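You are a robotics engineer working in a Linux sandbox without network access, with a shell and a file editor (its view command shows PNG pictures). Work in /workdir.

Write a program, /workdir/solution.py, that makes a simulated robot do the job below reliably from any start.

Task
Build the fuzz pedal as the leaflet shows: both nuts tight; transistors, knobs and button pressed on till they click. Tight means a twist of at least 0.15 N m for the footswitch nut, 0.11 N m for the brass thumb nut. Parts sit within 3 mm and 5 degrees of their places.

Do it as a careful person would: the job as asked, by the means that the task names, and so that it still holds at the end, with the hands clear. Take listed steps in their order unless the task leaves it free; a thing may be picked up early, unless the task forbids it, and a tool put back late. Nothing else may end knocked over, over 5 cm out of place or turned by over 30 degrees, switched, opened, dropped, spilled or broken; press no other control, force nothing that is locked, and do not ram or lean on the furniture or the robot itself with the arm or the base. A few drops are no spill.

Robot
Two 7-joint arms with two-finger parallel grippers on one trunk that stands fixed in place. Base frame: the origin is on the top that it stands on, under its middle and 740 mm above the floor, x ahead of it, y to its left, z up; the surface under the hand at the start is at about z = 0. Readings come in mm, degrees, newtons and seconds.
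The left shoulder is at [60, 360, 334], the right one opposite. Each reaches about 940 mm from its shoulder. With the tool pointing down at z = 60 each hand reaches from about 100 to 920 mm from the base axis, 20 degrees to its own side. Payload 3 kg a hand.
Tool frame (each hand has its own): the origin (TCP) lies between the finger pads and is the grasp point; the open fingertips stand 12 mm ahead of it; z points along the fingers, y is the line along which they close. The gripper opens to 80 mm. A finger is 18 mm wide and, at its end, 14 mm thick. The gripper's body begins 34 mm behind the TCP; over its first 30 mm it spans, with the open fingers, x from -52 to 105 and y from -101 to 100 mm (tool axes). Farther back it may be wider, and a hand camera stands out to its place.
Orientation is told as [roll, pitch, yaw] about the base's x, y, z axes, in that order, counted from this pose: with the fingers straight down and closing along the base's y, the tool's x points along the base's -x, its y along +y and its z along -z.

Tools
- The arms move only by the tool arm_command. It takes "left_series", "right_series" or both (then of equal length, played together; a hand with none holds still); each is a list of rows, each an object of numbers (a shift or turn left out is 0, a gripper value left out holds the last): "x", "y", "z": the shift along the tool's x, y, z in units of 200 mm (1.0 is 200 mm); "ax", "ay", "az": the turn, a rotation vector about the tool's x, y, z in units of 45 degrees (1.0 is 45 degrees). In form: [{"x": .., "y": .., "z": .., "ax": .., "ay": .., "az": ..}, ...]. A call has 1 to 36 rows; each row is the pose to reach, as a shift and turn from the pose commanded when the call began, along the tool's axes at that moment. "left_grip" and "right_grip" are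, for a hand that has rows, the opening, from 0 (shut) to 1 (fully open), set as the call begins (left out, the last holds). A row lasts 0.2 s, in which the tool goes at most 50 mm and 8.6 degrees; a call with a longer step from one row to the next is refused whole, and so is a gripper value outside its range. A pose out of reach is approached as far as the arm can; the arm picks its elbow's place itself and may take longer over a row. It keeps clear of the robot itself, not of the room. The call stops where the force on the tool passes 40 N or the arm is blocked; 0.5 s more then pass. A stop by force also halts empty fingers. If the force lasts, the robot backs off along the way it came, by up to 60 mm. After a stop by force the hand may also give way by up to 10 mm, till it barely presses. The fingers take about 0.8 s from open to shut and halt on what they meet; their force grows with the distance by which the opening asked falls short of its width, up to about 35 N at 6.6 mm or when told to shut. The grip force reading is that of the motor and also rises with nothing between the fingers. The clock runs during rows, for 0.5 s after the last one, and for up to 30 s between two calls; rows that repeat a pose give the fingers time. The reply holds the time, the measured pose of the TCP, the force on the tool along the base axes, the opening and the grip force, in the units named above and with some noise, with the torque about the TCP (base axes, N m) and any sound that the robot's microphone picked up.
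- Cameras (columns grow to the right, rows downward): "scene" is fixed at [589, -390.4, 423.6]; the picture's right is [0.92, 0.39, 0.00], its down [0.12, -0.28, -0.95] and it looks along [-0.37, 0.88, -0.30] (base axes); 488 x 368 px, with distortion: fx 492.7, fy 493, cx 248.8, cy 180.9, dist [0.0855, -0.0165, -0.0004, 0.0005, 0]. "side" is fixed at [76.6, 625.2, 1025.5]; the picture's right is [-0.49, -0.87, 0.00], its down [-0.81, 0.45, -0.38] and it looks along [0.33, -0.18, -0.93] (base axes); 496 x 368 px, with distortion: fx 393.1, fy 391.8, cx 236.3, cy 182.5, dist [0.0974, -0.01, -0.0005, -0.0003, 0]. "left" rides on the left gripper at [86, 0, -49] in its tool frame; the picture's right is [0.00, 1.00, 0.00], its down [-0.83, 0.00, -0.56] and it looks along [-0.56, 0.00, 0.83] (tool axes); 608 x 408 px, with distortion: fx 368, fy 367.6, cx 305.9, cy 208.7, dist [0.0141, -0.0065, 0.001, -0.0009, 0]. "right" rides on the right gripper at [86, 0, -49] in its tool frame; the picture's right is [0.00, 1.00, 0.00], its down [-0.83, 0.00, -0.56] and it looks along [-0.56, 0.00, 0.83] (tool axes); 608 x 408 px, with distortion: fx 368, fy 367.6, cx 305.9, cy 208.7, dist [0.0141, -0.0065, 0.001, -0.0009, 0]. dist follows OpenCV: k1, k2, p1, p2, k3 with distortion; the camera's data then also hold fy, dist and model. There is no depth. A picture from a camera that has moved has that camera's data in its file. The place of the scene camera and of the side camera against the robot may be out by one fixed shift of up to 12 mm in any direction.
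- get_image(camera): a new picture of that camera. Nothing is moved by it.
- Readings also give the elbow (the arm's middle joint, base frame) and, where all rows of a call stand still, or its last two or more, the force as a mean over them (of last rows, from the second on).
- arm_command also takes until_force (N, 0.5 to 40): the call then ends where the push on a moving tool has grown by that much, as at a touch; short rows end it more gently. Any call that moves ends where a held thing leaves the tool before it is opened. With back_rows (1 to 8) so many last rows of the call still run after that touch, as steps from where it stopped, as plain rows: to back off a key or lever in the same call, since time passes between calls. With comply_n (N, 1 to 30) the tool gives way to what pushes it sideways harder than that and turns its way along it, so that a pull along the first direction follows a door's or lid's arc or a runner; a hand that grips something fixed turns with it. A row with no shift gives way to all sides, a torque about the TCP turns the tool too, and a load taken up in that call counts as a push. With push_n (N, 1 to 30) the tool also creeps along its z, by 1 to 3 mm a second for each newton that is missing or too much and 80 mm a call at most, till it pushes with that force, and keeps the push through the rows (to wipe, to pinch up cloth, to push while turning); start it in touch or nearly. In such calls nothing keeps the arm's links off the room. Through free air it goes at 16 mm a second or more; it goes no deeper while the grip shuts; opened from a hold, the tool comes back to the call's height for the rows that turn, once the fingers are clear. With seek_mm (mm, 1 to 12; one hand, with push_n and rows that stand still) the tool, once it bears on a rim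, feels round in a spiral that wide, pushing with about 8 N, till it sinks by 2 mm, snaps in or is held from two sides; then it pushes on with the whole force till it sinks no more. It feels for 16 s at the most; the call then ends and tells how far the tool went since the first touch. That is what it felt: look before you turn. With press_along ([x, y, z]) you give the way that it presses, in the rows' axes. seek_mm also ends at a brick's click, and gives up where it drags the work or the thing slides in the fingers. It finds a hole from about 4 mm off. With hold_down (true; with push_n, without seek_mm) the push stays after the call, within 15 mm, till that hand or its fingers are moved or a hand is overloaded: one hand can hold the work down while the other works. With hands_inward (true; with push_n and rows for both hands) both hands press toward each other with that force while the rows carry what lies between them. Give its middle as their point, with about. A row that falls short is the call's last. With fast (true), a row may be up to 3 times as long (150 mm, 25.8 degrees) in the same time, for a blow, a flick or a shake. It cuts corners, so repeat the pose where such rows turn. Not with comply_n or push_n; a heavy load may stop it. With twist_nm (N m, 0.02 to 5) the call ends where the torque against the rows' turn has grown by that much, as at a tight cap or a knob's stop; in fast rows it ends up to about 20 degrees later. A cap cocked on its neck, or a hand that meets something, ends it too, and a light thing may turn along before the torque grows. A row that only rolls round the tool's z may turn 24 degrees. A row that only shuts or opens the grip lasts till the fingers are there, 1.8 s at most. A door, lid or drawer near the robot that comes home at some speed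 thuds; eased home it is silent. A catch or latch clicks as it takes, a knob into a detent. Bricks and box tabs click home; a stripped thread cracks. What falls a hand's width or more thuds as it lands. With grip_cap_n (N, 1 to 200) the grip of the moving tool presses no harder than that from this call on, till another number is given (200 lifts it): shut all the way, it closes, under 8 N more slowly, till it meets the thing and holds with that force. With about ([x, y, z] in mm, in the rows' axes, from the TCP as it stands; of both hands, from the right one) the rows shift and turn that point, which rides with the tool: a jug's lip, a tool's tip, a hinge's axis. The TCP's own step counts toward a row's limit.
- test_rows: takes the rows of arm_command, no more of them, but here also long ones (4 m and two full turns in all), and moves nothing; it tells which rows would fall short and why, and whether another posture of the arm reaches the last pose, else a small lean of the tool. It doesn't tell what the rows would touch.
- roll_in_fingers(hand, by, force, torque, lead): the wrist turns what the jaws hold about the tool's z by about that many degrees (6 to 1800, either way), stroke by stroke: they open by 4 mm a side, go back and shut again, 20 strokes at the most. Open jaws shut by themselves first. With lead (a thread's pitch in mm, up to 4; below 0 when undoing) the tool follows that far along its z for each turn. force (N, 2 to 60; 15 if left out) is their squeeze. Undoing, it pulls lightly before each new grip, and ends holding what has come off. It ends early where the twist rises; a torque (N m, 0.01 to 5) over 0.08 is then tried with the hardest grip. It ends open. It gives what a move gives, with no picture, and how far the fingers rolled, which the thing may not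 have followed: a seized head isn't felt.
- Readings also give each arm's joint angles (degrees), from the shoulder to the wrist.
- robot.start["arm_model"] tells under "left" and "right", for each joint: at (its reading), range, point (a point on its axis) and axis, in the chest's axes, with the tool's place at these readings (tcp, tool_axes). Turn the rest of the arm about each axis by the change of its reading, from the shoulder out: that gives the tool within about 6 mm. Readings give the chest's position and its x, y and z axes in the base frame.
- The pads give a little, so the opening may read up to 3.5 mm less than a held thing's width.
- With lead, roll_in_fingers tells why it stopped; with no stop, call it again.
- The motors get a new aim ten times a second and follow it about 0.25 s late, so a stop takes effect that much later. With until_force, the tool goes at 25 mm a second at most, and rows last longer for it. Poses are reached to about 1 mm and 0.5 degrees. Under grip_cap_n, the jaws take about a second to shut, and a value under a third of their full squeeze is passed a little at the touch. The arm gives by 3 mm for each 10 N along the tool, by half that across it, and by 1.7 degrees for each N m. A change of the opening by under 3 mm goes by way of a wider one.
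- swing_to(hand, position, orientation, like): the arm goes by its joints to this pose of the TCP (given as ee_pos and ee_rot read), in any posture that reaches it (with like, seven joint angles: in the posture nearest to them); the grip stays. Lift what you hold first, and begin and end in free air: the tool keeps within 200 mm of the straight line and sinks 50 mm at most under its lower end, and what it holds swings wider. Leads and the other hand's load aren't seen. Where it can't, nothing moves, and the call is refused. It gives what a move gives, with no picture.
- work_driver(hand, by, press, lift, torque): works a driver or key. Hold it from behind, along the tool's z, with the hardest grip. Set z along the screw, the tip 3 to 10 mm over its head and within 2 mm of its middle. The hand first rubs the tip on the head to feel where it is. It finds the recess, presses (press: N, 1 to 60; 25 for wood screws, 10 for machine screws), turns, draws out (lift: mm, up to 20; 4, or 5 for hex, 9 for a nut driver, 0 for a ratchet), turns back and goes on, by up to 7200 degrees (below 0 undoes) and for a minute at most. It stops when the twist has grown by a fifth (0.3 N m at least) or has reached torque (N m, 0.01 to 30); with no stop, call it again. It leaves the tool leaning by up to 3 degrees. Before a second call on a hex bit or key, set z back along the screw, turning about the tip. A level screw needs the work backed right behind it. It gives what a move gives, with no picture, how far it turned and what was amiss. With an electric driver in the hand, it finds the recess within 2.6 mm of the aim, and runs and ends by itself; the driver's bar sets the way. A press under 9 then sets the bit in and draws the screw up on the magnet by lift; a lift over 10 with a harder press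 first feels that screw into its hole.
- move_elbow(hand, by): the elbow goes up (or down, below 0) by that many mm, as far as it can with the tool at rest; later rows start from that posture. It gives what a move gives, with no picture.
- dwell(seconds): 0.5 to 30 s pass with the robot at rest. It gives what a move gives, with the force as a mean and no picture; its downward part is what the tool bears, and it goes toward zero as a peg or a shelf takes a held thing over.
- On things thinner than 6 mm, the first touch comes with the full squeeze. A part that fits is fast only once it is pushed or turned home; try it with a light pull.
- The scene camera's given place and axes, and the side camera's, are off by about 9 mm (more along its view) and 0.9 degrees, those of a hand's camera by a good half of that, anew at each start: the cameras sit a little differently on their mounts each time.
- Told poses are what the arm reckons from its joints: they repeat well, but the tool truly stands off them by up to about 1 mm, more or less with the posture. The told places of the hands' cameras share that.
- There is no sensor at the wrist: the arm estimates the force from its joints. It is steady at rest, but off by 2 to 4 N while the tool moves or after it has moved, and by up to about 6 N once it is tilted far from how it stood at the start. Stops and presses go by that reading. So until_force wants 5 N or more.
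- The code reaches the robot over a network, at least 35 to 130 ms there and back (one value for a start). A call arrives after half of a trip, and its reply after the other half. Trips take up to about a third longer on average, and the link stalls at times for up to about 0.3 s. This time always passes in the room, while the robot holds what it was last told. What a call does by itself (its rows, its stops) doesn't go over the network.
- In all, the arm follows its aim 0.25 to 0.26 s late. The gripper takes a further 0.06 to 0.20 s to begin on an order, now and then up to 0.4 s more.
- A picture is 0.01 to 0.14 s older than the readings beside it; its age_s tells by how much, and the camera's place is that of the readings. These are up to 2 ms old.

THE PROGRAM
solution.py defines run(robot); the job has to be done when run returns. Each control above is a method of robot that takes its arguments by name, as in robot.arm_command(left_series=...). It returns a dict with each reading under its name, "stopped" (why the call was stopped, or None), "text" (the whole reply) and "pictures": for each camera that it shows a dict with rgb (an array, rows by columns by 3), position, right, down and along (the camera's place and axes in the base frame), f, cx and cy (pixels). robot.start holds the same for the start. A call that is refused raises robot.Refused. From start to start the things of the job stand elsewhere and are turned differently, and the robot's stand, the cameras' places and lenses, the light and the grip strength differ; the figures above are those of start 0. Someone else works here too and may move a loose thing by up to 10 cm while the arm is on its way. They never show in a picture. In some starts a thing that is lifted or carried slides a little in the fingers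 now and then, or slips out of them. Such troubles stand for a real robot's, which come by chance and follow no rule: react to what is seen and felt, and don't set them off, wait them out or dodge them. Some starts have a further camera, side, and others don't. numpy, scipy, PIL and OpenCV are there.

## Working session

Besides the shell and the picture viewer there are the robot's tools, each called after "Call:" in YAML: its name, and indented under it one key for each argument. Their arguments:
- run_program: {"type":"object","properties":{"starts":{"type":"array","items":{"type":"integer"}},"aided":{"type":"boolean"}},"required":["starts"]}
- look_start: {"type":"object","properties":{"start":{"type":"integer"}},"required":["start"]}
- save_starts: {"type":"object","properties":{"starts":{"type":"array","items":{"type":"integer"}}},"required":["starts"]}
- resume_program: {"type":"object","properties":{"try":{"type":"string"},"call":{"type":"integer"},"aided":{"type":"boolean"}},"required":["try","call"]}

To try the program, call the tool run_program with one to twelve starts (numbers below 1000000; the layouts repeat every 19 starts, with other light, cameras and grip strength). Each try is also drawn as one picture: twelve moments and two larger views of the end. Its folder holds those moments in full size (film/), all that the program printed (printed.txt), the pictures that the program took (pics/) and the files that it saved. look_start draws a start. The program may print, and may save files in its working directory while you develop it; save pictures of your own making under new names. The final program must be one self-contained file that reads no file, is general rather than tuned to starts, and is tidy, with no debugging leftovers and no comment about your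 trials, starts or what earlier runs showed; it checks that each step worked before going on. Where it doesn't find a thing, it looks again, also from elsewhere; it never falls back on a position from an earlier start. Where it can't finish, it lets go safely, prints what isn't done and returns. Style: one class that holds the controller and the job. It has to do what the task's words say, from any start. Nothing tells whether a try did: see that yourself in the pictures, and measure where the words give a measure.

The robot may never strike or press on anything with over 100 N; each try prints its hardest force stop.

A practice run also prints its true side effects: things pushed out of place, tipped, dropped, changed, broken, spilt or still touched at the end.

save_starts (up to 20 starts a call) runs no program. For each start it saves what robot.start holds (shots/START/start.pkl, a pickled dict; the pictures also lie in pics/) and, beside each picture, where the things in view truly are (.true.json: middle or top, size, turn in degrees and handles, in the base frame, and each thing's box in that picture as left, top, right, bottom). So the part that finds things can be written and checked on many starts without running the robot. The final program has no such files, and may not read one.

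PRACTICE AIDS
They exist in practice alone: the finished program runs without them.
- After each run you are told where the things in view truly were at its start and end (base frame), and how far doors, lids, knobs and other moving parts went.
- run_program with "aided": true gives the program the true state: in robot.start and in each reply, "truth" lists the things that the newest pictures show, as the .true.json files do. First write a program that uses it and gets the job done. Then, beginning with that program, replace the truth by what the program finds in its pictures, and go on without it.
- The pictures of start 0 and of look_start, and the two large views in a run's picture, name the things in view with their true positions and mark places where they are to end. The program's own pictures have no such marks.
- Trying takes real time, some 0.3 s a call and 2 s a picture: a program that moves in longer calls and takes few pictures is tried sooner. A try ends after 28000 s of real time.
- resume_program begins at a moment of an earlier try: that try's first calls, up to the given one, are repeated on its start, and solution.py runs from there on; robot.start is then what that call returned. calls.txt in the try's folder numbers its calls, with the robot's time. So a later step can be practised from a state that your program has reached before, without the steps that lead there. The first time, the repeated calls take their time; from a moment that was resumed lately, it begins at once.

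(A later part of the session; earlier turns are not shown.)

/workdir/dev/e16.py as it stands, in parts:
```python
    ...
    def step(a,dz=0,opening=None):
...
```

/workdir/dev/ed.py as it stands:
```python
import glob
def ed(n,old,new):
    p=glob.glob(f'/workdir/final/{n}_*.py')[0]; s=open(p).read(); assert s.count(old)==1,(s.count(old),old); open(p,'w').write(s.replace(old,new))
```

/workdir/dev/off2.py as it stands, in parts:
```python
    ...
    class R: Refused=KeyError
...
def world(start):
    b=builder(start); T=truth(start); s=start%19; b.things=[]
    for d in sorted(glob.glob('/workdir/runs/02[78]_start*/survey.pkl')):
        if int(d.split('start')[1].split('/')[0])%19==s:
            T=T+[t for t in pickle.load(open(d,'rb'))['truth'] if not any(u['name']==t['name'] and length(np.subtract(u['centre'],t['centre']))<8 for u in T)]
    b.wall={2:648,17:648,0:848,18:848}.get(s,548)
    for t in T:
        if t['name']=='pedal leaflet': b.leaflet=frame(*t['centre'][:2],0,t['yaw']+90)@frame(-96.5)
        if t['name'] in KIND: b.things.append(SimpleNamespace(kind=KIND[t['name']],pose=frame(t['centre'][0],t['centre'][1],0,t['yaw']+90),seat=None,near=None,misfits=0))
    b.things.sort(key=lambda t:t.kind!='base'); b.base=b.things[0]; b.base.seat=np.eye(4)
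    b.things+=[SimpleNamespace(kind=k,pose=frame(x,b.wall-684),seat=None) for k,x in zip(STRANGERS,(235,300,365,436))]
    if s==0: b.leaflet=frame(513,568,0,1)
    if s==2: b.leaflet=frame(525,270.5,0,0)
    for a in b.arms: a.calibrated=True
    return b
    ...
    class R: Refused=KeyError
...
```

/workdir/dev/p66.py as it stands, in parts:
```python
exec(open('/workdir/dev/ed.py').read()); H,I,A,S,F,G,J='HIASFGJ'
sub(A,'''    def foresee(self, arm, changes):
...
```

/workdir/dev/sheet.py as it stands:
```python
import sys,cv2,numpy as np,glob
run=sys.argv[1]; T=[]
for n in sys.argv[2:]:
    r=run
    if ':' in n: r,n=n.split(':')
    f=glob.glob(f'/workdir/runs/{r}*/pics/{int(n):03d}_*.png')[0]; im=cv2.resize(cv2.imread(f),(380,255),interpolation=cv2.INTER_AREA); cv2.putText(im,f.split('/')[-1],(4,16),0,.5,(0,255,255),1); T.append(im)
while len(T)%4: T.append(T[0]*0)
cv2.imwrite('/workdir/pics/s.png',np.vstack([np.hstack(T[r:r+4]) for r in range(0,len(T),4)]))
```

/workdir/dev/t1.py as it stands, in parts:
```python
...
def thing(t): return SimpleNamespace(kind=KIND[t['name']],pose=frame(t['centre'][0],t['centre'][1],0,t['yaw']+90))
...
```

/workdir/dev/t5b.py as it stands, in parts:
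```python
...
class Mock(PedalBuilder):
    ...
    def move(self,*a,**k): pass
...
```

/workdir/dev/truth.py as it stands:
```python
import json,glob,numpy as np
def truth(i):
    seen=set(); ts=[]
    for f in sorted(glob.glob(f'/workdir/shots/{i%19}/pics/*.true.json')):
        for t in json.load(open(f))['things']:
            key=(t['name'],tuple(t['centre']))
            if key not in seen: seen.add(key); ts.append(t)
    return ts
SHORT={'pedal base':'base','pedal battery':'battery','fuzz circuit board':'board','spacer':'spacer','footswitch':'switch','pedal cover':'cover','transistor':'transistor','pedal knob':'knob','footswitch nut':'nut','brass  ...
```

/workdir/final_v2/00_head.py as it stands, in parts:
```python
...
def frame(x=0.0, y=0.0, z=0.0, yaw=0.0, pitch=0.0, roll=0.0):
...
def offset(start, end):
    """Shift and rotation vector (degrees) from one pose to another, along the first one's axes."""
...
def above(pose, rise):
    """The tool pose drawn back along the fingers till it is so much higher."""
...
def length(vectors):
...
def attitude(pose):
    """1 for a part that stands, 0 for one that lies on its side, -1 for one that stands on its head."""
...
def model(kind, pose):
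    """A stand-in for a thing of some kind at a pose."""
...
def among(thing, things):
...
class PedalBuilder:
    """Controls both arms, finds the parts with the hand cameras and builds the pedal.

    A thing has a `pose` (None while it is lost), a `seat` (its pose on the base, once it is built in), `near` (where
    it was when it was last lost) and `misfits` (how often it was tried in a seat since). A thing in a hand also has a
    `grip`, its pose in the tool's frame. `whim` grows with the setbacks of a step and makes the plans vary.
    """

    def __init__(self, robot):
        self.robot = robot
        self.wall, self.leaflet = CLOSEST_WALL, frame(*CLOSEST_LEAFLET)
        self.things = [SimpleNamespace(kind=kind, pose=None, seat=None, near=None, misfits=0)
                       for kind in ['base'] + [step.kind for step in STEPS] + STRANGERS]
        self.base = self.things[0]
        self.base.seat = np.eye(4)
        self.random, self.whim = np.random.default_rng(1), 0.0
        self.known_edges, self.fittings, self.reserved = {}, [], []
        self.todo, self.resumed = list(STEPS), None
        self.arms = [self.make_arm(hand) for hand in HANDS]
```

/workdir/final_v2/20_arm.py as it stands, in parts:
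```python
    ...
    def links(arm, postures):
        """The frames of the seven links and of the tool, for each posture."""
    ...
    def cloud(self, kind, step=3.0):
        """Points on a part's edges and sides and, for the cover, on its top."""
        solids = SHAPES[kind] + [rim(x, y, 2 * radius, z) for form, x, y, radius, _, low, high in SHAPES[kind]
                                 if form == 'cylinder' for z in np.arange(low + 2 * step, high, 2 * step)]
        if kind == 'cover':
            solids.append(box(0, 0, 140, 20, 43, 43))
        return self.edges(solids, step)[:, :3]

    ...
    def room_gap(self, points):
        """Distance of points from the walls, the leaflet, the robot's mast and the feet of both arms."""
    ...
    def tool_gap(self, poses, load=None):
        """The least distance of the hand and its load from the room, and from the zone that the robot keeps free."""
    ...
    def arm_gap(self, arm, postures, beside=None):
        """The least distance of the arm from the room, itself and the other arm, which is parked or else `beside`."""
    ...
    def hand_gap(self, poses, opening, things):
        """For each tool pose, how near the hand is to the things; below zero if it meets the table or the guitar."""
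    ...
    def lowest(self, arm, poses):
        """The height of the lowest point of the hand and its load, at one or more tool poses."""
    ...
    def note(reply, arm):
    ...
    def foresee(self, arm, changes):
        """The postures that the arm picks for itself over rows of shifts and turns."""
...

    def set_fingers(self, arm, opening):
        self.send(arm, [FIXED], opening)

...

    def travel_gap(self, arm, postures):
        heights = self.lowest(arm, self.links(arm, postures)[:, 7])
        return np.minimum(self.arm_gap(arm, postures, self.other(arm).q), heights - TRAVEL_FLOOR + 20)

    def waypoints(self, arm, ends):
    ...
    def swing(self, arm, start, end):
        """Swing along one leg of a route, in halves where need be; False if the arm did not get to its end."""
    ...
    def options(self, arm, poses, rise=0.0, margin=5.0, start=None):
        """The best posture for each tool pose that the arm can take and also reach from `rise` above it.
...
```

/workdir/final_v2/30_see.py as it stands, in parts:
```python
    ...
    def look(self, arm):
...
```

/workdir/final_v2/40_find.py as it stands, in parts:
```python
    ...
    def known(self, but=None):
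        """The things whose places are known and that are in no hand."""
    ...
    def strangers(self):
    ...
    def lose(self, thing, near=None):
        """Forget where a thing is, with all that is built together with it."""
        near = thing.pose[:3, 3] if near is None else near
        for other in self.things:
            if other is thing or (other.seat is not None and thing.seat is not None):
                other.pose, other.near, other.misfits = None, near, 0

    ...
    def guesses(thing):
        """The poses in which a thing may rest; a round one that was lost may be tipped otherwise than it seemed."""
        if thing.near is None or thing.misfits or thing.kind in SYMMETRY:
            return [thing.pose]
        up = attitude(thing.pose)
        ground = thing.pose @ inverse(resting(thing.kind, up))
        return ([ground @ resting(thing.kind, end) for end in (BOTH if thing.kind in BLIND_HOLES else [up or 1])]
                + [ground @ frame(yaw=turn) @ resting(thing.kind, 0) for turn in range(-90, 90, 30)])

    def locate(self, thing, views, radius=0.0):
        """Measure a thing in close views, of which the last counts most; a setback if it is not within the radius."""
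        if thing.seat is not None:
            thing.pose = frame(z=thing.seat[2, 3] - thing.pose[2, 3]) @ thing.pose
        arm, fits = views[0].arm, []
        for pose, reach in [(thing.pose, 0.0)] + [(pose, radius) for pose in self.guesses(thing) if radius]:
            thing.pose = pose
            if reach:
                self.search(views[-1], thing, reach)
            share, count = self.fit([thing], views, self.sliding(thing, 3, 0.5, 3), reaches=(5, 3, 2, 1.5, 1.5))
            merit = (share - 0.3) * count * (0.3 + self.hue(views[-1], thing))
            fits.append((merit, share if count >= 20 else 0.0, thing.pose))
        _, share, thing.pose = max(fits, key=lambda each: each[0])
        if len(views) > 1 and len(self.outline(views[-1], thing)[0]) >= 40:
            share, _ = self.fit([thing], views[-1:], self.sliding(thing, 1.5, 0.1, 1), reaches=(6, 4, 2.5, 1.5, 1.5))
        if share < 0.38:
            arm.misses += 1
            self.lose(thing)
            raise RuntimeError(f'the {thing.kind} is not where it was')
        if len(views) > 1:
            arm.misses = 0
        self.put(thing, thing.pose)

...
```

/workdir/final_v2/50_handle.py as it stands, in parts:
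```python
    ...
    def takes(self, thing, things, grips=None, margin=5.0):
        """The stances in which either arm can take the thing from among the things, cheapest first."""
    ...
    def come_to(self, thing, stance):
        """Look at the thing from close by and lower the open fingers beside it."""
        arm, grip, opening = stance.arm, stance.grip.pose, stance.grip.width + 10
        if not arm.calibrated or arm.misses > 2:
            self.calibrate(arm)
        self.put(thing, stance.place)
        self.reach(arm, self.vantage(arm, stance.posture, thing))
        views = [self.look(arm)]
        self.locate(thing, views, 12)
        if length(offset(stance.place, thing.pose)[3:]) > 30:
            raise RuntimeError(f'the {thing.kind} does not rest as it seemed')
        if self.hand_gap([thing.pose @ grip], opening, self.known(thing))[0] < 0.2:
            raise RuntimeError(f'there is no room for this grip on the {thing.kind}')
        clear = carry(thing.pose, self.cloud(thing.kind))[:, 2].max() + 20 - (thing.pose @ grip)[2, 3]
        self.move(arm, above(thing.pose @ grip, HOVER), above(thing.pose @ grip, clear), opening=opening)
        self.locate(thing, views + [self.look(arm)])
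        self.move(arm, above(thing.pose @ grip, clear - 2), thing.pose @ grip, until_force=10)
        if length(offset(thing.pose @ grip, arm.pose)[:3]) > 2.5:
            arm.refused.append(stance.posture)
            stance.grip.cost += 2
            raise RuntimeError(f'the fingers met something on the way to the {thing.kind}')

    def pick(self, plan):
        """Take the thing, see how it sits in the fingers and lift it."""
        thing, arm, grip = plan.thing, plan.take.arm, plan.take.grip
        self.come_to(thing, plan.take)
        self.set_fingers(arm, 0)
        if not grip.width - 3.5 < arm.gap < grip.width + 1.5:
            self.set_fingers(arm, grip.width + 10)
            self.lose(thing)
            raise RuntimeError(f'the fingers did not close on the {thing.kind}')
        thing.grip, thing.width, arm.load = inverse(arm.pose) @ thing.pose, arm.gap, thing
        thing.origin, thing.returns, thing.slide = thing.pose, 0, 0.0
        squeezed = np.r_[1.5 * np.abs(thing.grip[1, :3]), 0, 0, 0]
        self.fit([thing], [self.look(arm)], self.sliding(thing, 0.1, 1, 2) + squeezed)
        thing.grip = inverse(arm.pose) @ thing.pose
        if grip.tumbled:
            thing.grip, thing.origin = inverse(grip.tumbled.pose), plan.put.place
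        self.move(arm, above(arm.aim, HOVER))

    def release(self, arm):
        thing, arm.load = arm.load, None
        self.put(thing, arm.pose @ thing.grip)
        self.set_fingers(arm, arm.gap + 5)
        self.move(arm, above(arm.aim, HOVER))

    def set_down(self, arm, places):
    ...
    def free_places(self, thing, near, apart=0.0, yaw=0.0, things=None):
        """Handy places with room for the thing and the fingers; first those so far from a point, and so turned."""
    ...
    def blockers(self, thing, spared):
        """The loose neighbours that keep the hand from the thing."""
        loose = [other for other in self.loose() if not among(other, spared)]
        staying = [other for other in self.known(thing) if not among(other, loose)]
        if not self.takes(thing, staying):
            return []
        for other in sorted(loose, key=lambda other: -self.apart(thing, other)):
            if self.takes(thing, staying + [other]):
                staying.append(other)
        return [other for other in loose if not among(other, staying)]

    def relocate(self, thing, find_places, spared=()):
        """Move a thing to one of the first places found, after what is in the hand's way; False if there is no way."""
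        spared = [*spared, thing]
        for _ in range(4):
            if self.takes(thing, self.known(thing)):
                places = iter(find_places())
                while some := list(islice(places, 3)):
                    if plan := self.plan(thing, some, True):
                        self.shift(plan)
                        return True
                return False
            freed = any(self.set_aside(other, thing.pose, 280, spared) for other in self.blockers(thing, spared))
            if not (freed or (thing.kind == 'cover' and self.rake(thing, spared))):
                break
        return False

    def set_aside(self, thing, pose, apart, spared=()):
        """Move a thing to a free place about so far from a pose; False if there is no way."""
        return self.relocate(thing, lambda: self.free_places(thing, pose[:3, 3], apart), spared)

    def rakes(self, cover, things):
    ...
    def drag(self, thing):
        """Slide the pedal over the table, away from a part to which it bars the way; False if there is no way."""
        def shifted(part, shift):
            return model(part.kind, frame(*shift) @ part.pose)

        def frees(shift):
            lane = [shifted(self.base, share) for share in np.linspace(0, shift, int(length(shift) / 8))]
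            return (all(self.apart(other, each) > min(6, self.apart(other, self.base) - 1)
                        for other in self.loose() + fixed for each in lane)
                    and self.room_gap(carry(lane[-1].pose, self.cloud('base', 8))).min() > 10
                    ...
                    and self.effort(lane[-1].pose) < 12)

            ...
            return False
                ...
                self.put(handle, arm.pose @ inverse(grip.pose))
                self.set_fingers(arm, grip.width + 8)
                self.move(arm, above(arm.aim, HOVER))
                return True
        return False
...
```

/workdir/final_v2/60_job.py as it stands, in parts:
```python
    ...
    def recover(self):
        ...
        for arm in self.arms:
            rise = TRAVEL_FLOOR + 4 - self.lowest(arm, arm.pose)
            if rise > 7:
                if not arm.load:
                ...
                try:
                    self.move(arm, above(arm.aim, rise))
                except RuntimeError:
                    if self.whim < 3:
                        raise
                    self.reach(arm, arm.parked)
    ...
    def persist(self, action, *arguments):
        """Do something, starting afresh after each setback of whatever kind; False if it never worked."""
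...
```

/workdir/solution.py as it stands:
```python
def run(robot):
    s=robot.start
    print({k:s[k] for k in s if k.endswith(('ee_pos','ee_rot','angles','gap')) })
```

```bash
cd /workdir; cat > dev/t66.py <<'E'
exec(open('/workdir/dev/off2.py').read())
b=world(228); L,R=b.arms
b.note({'left_ee_pos': [228.0, 610.6, 21.7], 'left_ee_rot': [-0.4, 0.0, 19.4], 'left_finger_gap': 8.6, 'left_joint angles': [-21.4, 18.2, -17.5, 161.2, 75.3, 6.0, -93.9]},L); R.q=R.parked; L.aim=L.pose
print(np.degrees(L.q),np.degrees(L.low),np.degrees(L.high))
def terms(arm,P):
    balls,radius=b.balls(arm,P),BALLS[:,4]; limb=(BALLS[:,0]>0)&(BALLS[:,0]<7)
    g1=(np.minimum(b.room_gap(balls[:,limb]),balls[:,limb,2]-25)-radius[limb]).min(1)
    un=5+6*(np.degrees(P[:,3]-0.3*P[:,4])+179)
    d=length(balls[:,OUTER_BALLS,None]-balls[:,None,INNER_BALLS])-radius[OUTER_BALLS,None]-radius[INNER_BALLS]-8
    return np.c_[g1,un,d.min((1,2)),b.tool_gap(b.links(arm,P)[:,7]),b.arm_gap(arm,P),np.degrees(P)]
print(terms(L,np.array(b.foresee(L,[offset(L.aim,above(L.aim,h)) for h in (24,48,72)]))))
for c,i,p in b.options(L,[L.pose],HOVER): print(c,terms(L,p[None]))
E
python3 dev/t66.py
```

```text
[  21.4   18.2   17.5 -161.2  -75.3  174.    48.9] [-164.  -99. -164. -174. -135.    1. -164.] [164.  99. 164.  -6. 135. 195. 164.]
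[[  80.85  247.34   71.32  122.71   71.32   21.4    18.2    17.5  -161.2   -75.3   174.     48.9 ]
 [ 104.7   180.19   44.34  122.59   44.34   14.51   11.13   27.05 -166.5   -55.66  173.45   32.22]
 [ 128.7    75.23   25.89  122.73   25.89   -3.95    1.99   55.61 -171.97  -15.59  172.61    2.72]
 [ 134.53   -9.22   43.12  122.86   -9.22    5.2    -9.81   61.26 -171.68   32.31  164.29  -29.67]]
3.106206662320364 [[ 134.55  139.12   15.22  122.86   15.22  -62.61   13.54  105.54 -170.27  -45.41  161.     22.79]]
```

```bash
cd /workdir; cat final/*.py > solution.py; ls runs/077_start230/pics/*.png | sed 's/.*\///; s/.png//; s/_left/l/; s/_right/r/' | awk '$0+0>360 && $0+0<440' | tr '\n' ' '; sed -n 325,372p runs/077_start230/calls.txt | awk '{printf "%s %s %s;", $1,$2,substr($4,1,3)}'; echo; ls runs/077_start222/pics/*.png | sed 's/.*\///; s/.png//; s/_left/l/; s/_right/r/' | sort -n | awk '$0+0<330' | tr '\n' ' '; ls runs/077_start222/film
```

```text
361r 363r 365r 368r 374r 376r 378r 380r 382r 384r 386r 389r 394l 396l 400r 403r 407l 410l 412l 415l 418l 421l 424l 426l 430l 434l 436l 325 547.7 swi;326 547.8 get;327 549.3 arm;328 549.4 get;329 551.5 arm;330 553.0 arm;331 553.2 get;332 554.6 arm;333 555.7 swi;334 559.2 swi;335 561.2 swi;336 561.3 get;337 563.6 swi;338 563.7 get;339 567.2 swi;340 567.4 get;341 570.6 swi;342 570.8 get;343 574.1 swi;344 574.2 get;345 576.3 swi;346 576.4 get;347 578.8 swi;348 578.9 get;349 582.6 swi;350 583.7 swi;351 583.9 get;352 586.8 swi;353 588.7 swi;354 590.8 swi;355 590.9 get;356 593.4 swi;357 593.5 get;358 595.5 swi;359 598.5 swi;360 600.6 swi;361 600.7 get;362 602.7 swi;363 604.5 swi;364 604.6 get;365 607.6 swi;366 609.6 swi;367 611.7 swi;368 611.8 get;369 616.8 swi;370 616.9 get;371 618.7 swi;372 618.8 get;
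000_scene 000_side 000l 000r 007l 009l 012l 014l 016l 019l 021l 024l 026l 032r 035r 037r 040r 042r 045r 047r 049r 052r 054r 058r 063l 066l 068l 071l 073l 075l 078l 080l 086r 089r 091r 093r 096r 098r 101r 111r 113r 116r 126r 128r 131r 140r 142r 146r 155r 157r 160r 169r 171r 174r 183r 185r 188r 197r 199r 202r 211r 213r 216r 225r 227r 230r 239r 241r 244r 253r 255r 258r 265r 267r 271r 279r 281r 284r 293r 295r 298r 307r 309r 312r 321r 323r 326r 00_0s.png
01_77s.png
02_164s.png
03_255s.png
04_444s.png
05_714s.png
06_1131s.png
07_1472s.png
08_1810s.png
09_2114s.png
10_2612s.png
11_3179s.png
```

View /workdir/runs/077_start222/film.png

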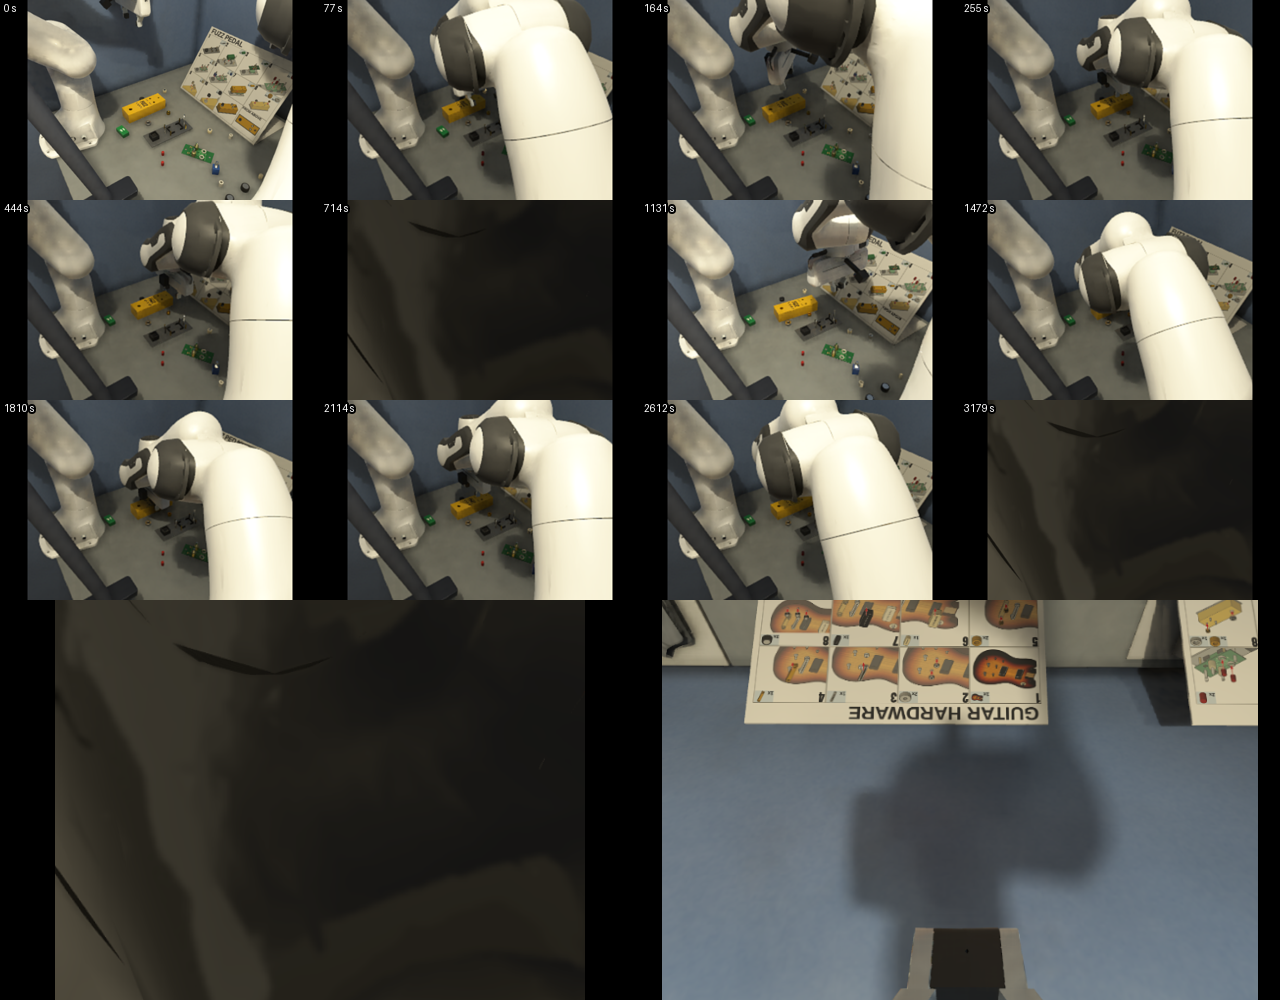

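```bash
cd /workdir; ls runs/077_start222/pics/*.png | sed 's/.*\///; s/.png//; s/_left/l/; s/_right/r/' | sort -n | tail -12 | tr '\n' ' '; L=$(ls runs/077_start222/pics/*.png | sed 's/.*\///; s/_.*//' | sort -n | tail -12 | sed -n '1p;2p;4p;6p' | sed 's/^/077_start222:/'); python3 dev/sheet.py 077_start230 363 368 374 378 382 394 424 426 $L
```

```text
1627r 1629r 1634l 1636l 1638l 1640l 1645r 1648r 1650r 1654r 1658l 1660l 
```

View /workdir/pics/s.png

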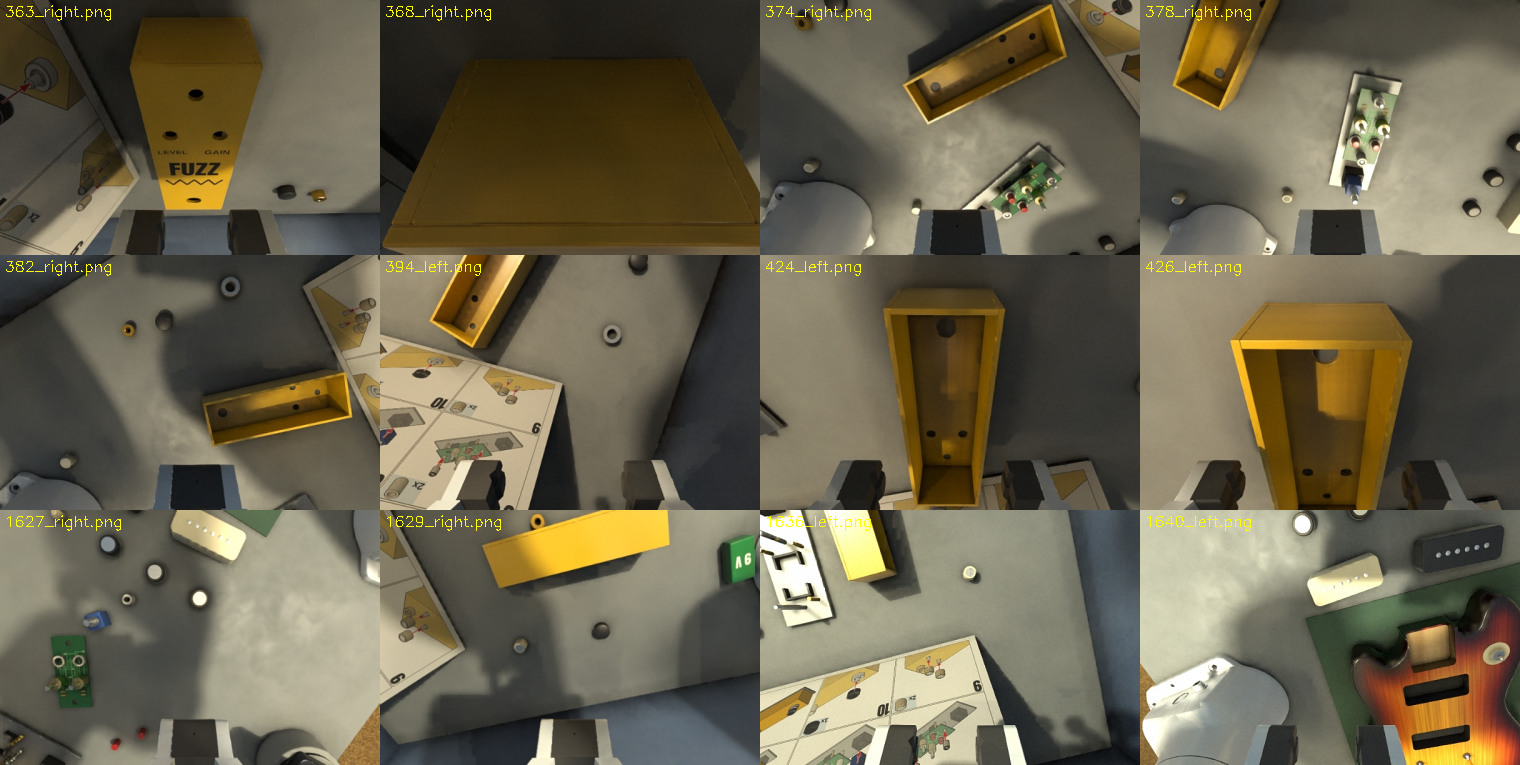

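```bash
cd /workdir; python3 - <<'E'
exec(open('/workdir/dev/ed.py').read())
# A
ed('20','''        """Points on a part's edges and sides and, for the cover, on its top."""
''','''        """Points on a part's edges, on its round sides and, if it is large, on its top."""
''')
ed('20','''        if kind == 'cover':
            solids.append(box(0, 0, 140, 20, 43, 43))
''','''        if kind in LARGE:
            _, _, _, a, b, _, top = SHAPES[kind][0]
            solids += [box(0, 0, 2 * (a - inset), 2 * (b - inset), top, top) for inset in range(10, int(b), 10)]
''')
# B
ed('00','''    it was when it was last lost) and `misfits` (how often it was tried in a seat since). A thing in a hand also has a
    `grip`, its pose in the tool's frame. `whim` grows with the setbacks of a step and makes the plans vary.
''','''    it was when it was last lost), `misfits` (how often it was tried in a seat since) and `views` (those that left it
    in doubt how it rests). A thing in a hand also has a `grip`, its pose in the tool's frame. `whim` grows with the
    setbacks of a step and makes the plans vary.
''')
ed('00','near=None, misfits=0)','near=None, misfits=0, views=[])')
ed('40','other.pose, other.near, other.misfits = None, near, 0','other.pose, other.near, other.misfits, other.views = None, near, 0, []')
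ed('40','if thing.near is None or thing.misfits or thing.kind in SYMMETRY:','if thing.near is None or thing.misfits or len(thing.views) > 3 or thing.kind in SYMMETRY:')
ed('40','arm, fits = views[0].arm, []','arm, fits = views[-1].arm, []')
ed('50','''        views = [self.look(arm)]
        self.locate(thing, views, 12)
        if length(offset(stance.place, thing.pose)[3:]) > 30:
            raise RuntimeError(f'the {thing.kind} does not rest as it seemed')
''','''        thing.views.append(self.look(arm))
        self.locate(thing, thing.views, 12)
        if length(offset(stance.place, thing.pose)[3:]) > 30:
            raise RuntimeError(f'the {thing.kind} does not rest as it seemed')
        views, thing.views = thing.views[-1:], []
''')
# C
ed('20','''    def set_fingers(self, arm, opening):
''','''    def lift(self, arm, rise=HOVER):
        """Draw the hand back along the fingers; where the arm lacks the room, the rest is left to its next swing."""
        poses = [above(arm.aim, share) for share in np.linspace(0, rise, 7)]
        postures = self.foresee(arm, [offset(arm.aim, pose) for pose in poses[1:]])
        gaps = np.minimum.accumulate(self.arm_gap(arm, postures, self.other(arm).q))
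        self.move(arm, poses[np.flatnonzero(gaps >= min(-7, gaps[0] - 1))[-1]])

    def set_fingers(self, arm, opening):
''')
ed('50','''plan.put.place
        self.move(arm, above(arm.aim, HOVER))
''','''plan.put.place
        self.lift(arm)
''')
ed('50','''        self.set_fingers(arm, arm.gap + 5)
        self.move(arm, above(arm.aim, HOVER))
''','''        self.set_fingers(arm, arm.gap + 5)
        self.lift(arm)
''')
ed('50','''                self.set_fingers(arm, grip.width + 8)
                self.move(arm, above(arm.aim, HOVER))
''','''                self.set_fingers(arm, grip.width + 8)
                self.lift(arm)
''')
ed('60','''        self.move(arm, above(arm.aim, HOVER))
        return step.seat
''','''        self.lift(arm)
        return step.seat
''')
ed('60','''            rise = TRAVEL_FLOOR + 4 - self.lowest(arm, arm.pose)
''','''            rise = self.floor() + 4 - self.lowest(arm, arm.pose)
''')
ed('60','''                try:
                    self.move(arm, above(arm.aim, rise))
                except RuntimeError:
''','''                try:
                    self.lift(arm, rise)
                except RuntimeError:
''')
ed('20','''    def travel_gap(self, arm, postures):
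        heights = self.lowest(arm, self.links(arm, postures)[:, 7])
        return np.minimum(self.arm_gap(arm, postures, self.other(arm).q), heights - TRAVEL_FLOOR + 20)
''','''    def floor(self):
        """The height that the hands keep over on their ways; it is raised while the cover stands on its end."""
        return max([TRAVEL_FLOOR] + [2 * thing.pose[2, 3] + 10 for thing in self.known()
                                     if thing.kind == 'cover' and not attitude(thing.pose)])

    def travel_gap(self, arm, postures):
        heights = self.lowest(arm, self.links(arm, postures)[:, 7])
        return np.minimum(self.arm_gap(arm, postures, self.other(arm).q), heights - self.floor() + 20)
''')
# D
ed('50','''        """The loose neighbours that keep the hand from the thing."""
''','''        """The loose neighbours that keep the hand from the thing, each with the stance that its going would free."""
''')
ed('50','''        return [other for other in loose if not among(other, staying)]
''','''        take = self.takes(thing, staying)[0]
        return [(other, take) for other in loose if not among(other, staying)]
''')
ed('50','''            freed = any(self.set_aside(other, thing.pose, 280, spared) for other in self.blockers(thing, spared))
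''','''            freed = any(self.set_aside(other, thing.pose, 280, spared, take)
                        for other, take in self.blockers(thing, spared))
''')
ed('50','''    def set_aside(self, thing, pose, apart, spared=()):
        """Move a thing to a free place about so far from a pose; False if there is no way."""
        return self.relocate(thing, lambda: self.free_places(thing, pose[:3, 3], apart), spared)
''','''    def set_aside(self, thing, pose, apart, spared=(), take=None):
        """Move a thing to a free place about so far from a pose, and clear of a stance; False if there is no way."""
        def clear(place):
            return not take or self.hand_gap([above(take.tool, rise) for rise in (0, 10, 25)], take.grip.width + 10,
                                             [model(thing.kind, place)]).min() > 3

        return self.relocate(thing, lambda: filter(clear, self.free_places(thing, pose[:3, 3], apart)), spared)
''')
E
sed -i 's/seat=None,near=None,misfits=0))/seat=None,near=None,misfits=0,views=[]))/; s/pose=frame(x,b.wall-684),seat=None)/pose=frame(x,b.wall-684),seat=None,near=None)/' dev/off2.py
cat > dev/t67.py <<'E'
exec(open('/workdir/dev/t5b.py').read().split('for s in map')[0])
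Mock.lift=lambda *a:None
b=world(222); b.__class__=Mock; b.out=[]
for a in b.arms: a.q=a.parked
t=next(t for t in b.things if t.kind=='battery'); t.pose=frame(153,350,0,96); t0=time.time()
tk=b.takes(t,b.strangers()); print(len(tk),[(x.arm.name,round(x.cost,1),x.tool[:3,3].round(),x.tool[:3,2]) for x in tk[:6]])
print([(o.kind,o.pose[:2,3]) for o,_ in b.blockers(t,[t])])
ATTEMPTS=3
print(b.persist(b.do_step,STEPS[0]),*b.out,time.time()-t0)
E
python3 dev/t67.py
```

```text
1 [('left', np.float64(21.9), array([162., 351.,  27.]), array([-0.88, -0.09, -0.47]))]
[('cover', array([298., 329.]))]
True 
   shift cover [298. 329.] 1 -> [215. -47.] 60 right c6 lean 0 at [ 0.  0. 32.]
   
   shift battery [153. 350.] 96 -> [335. 328.] -2 left c40 lean 62 at [-0. -9. 27.]
   r4 30.902719020843506
```

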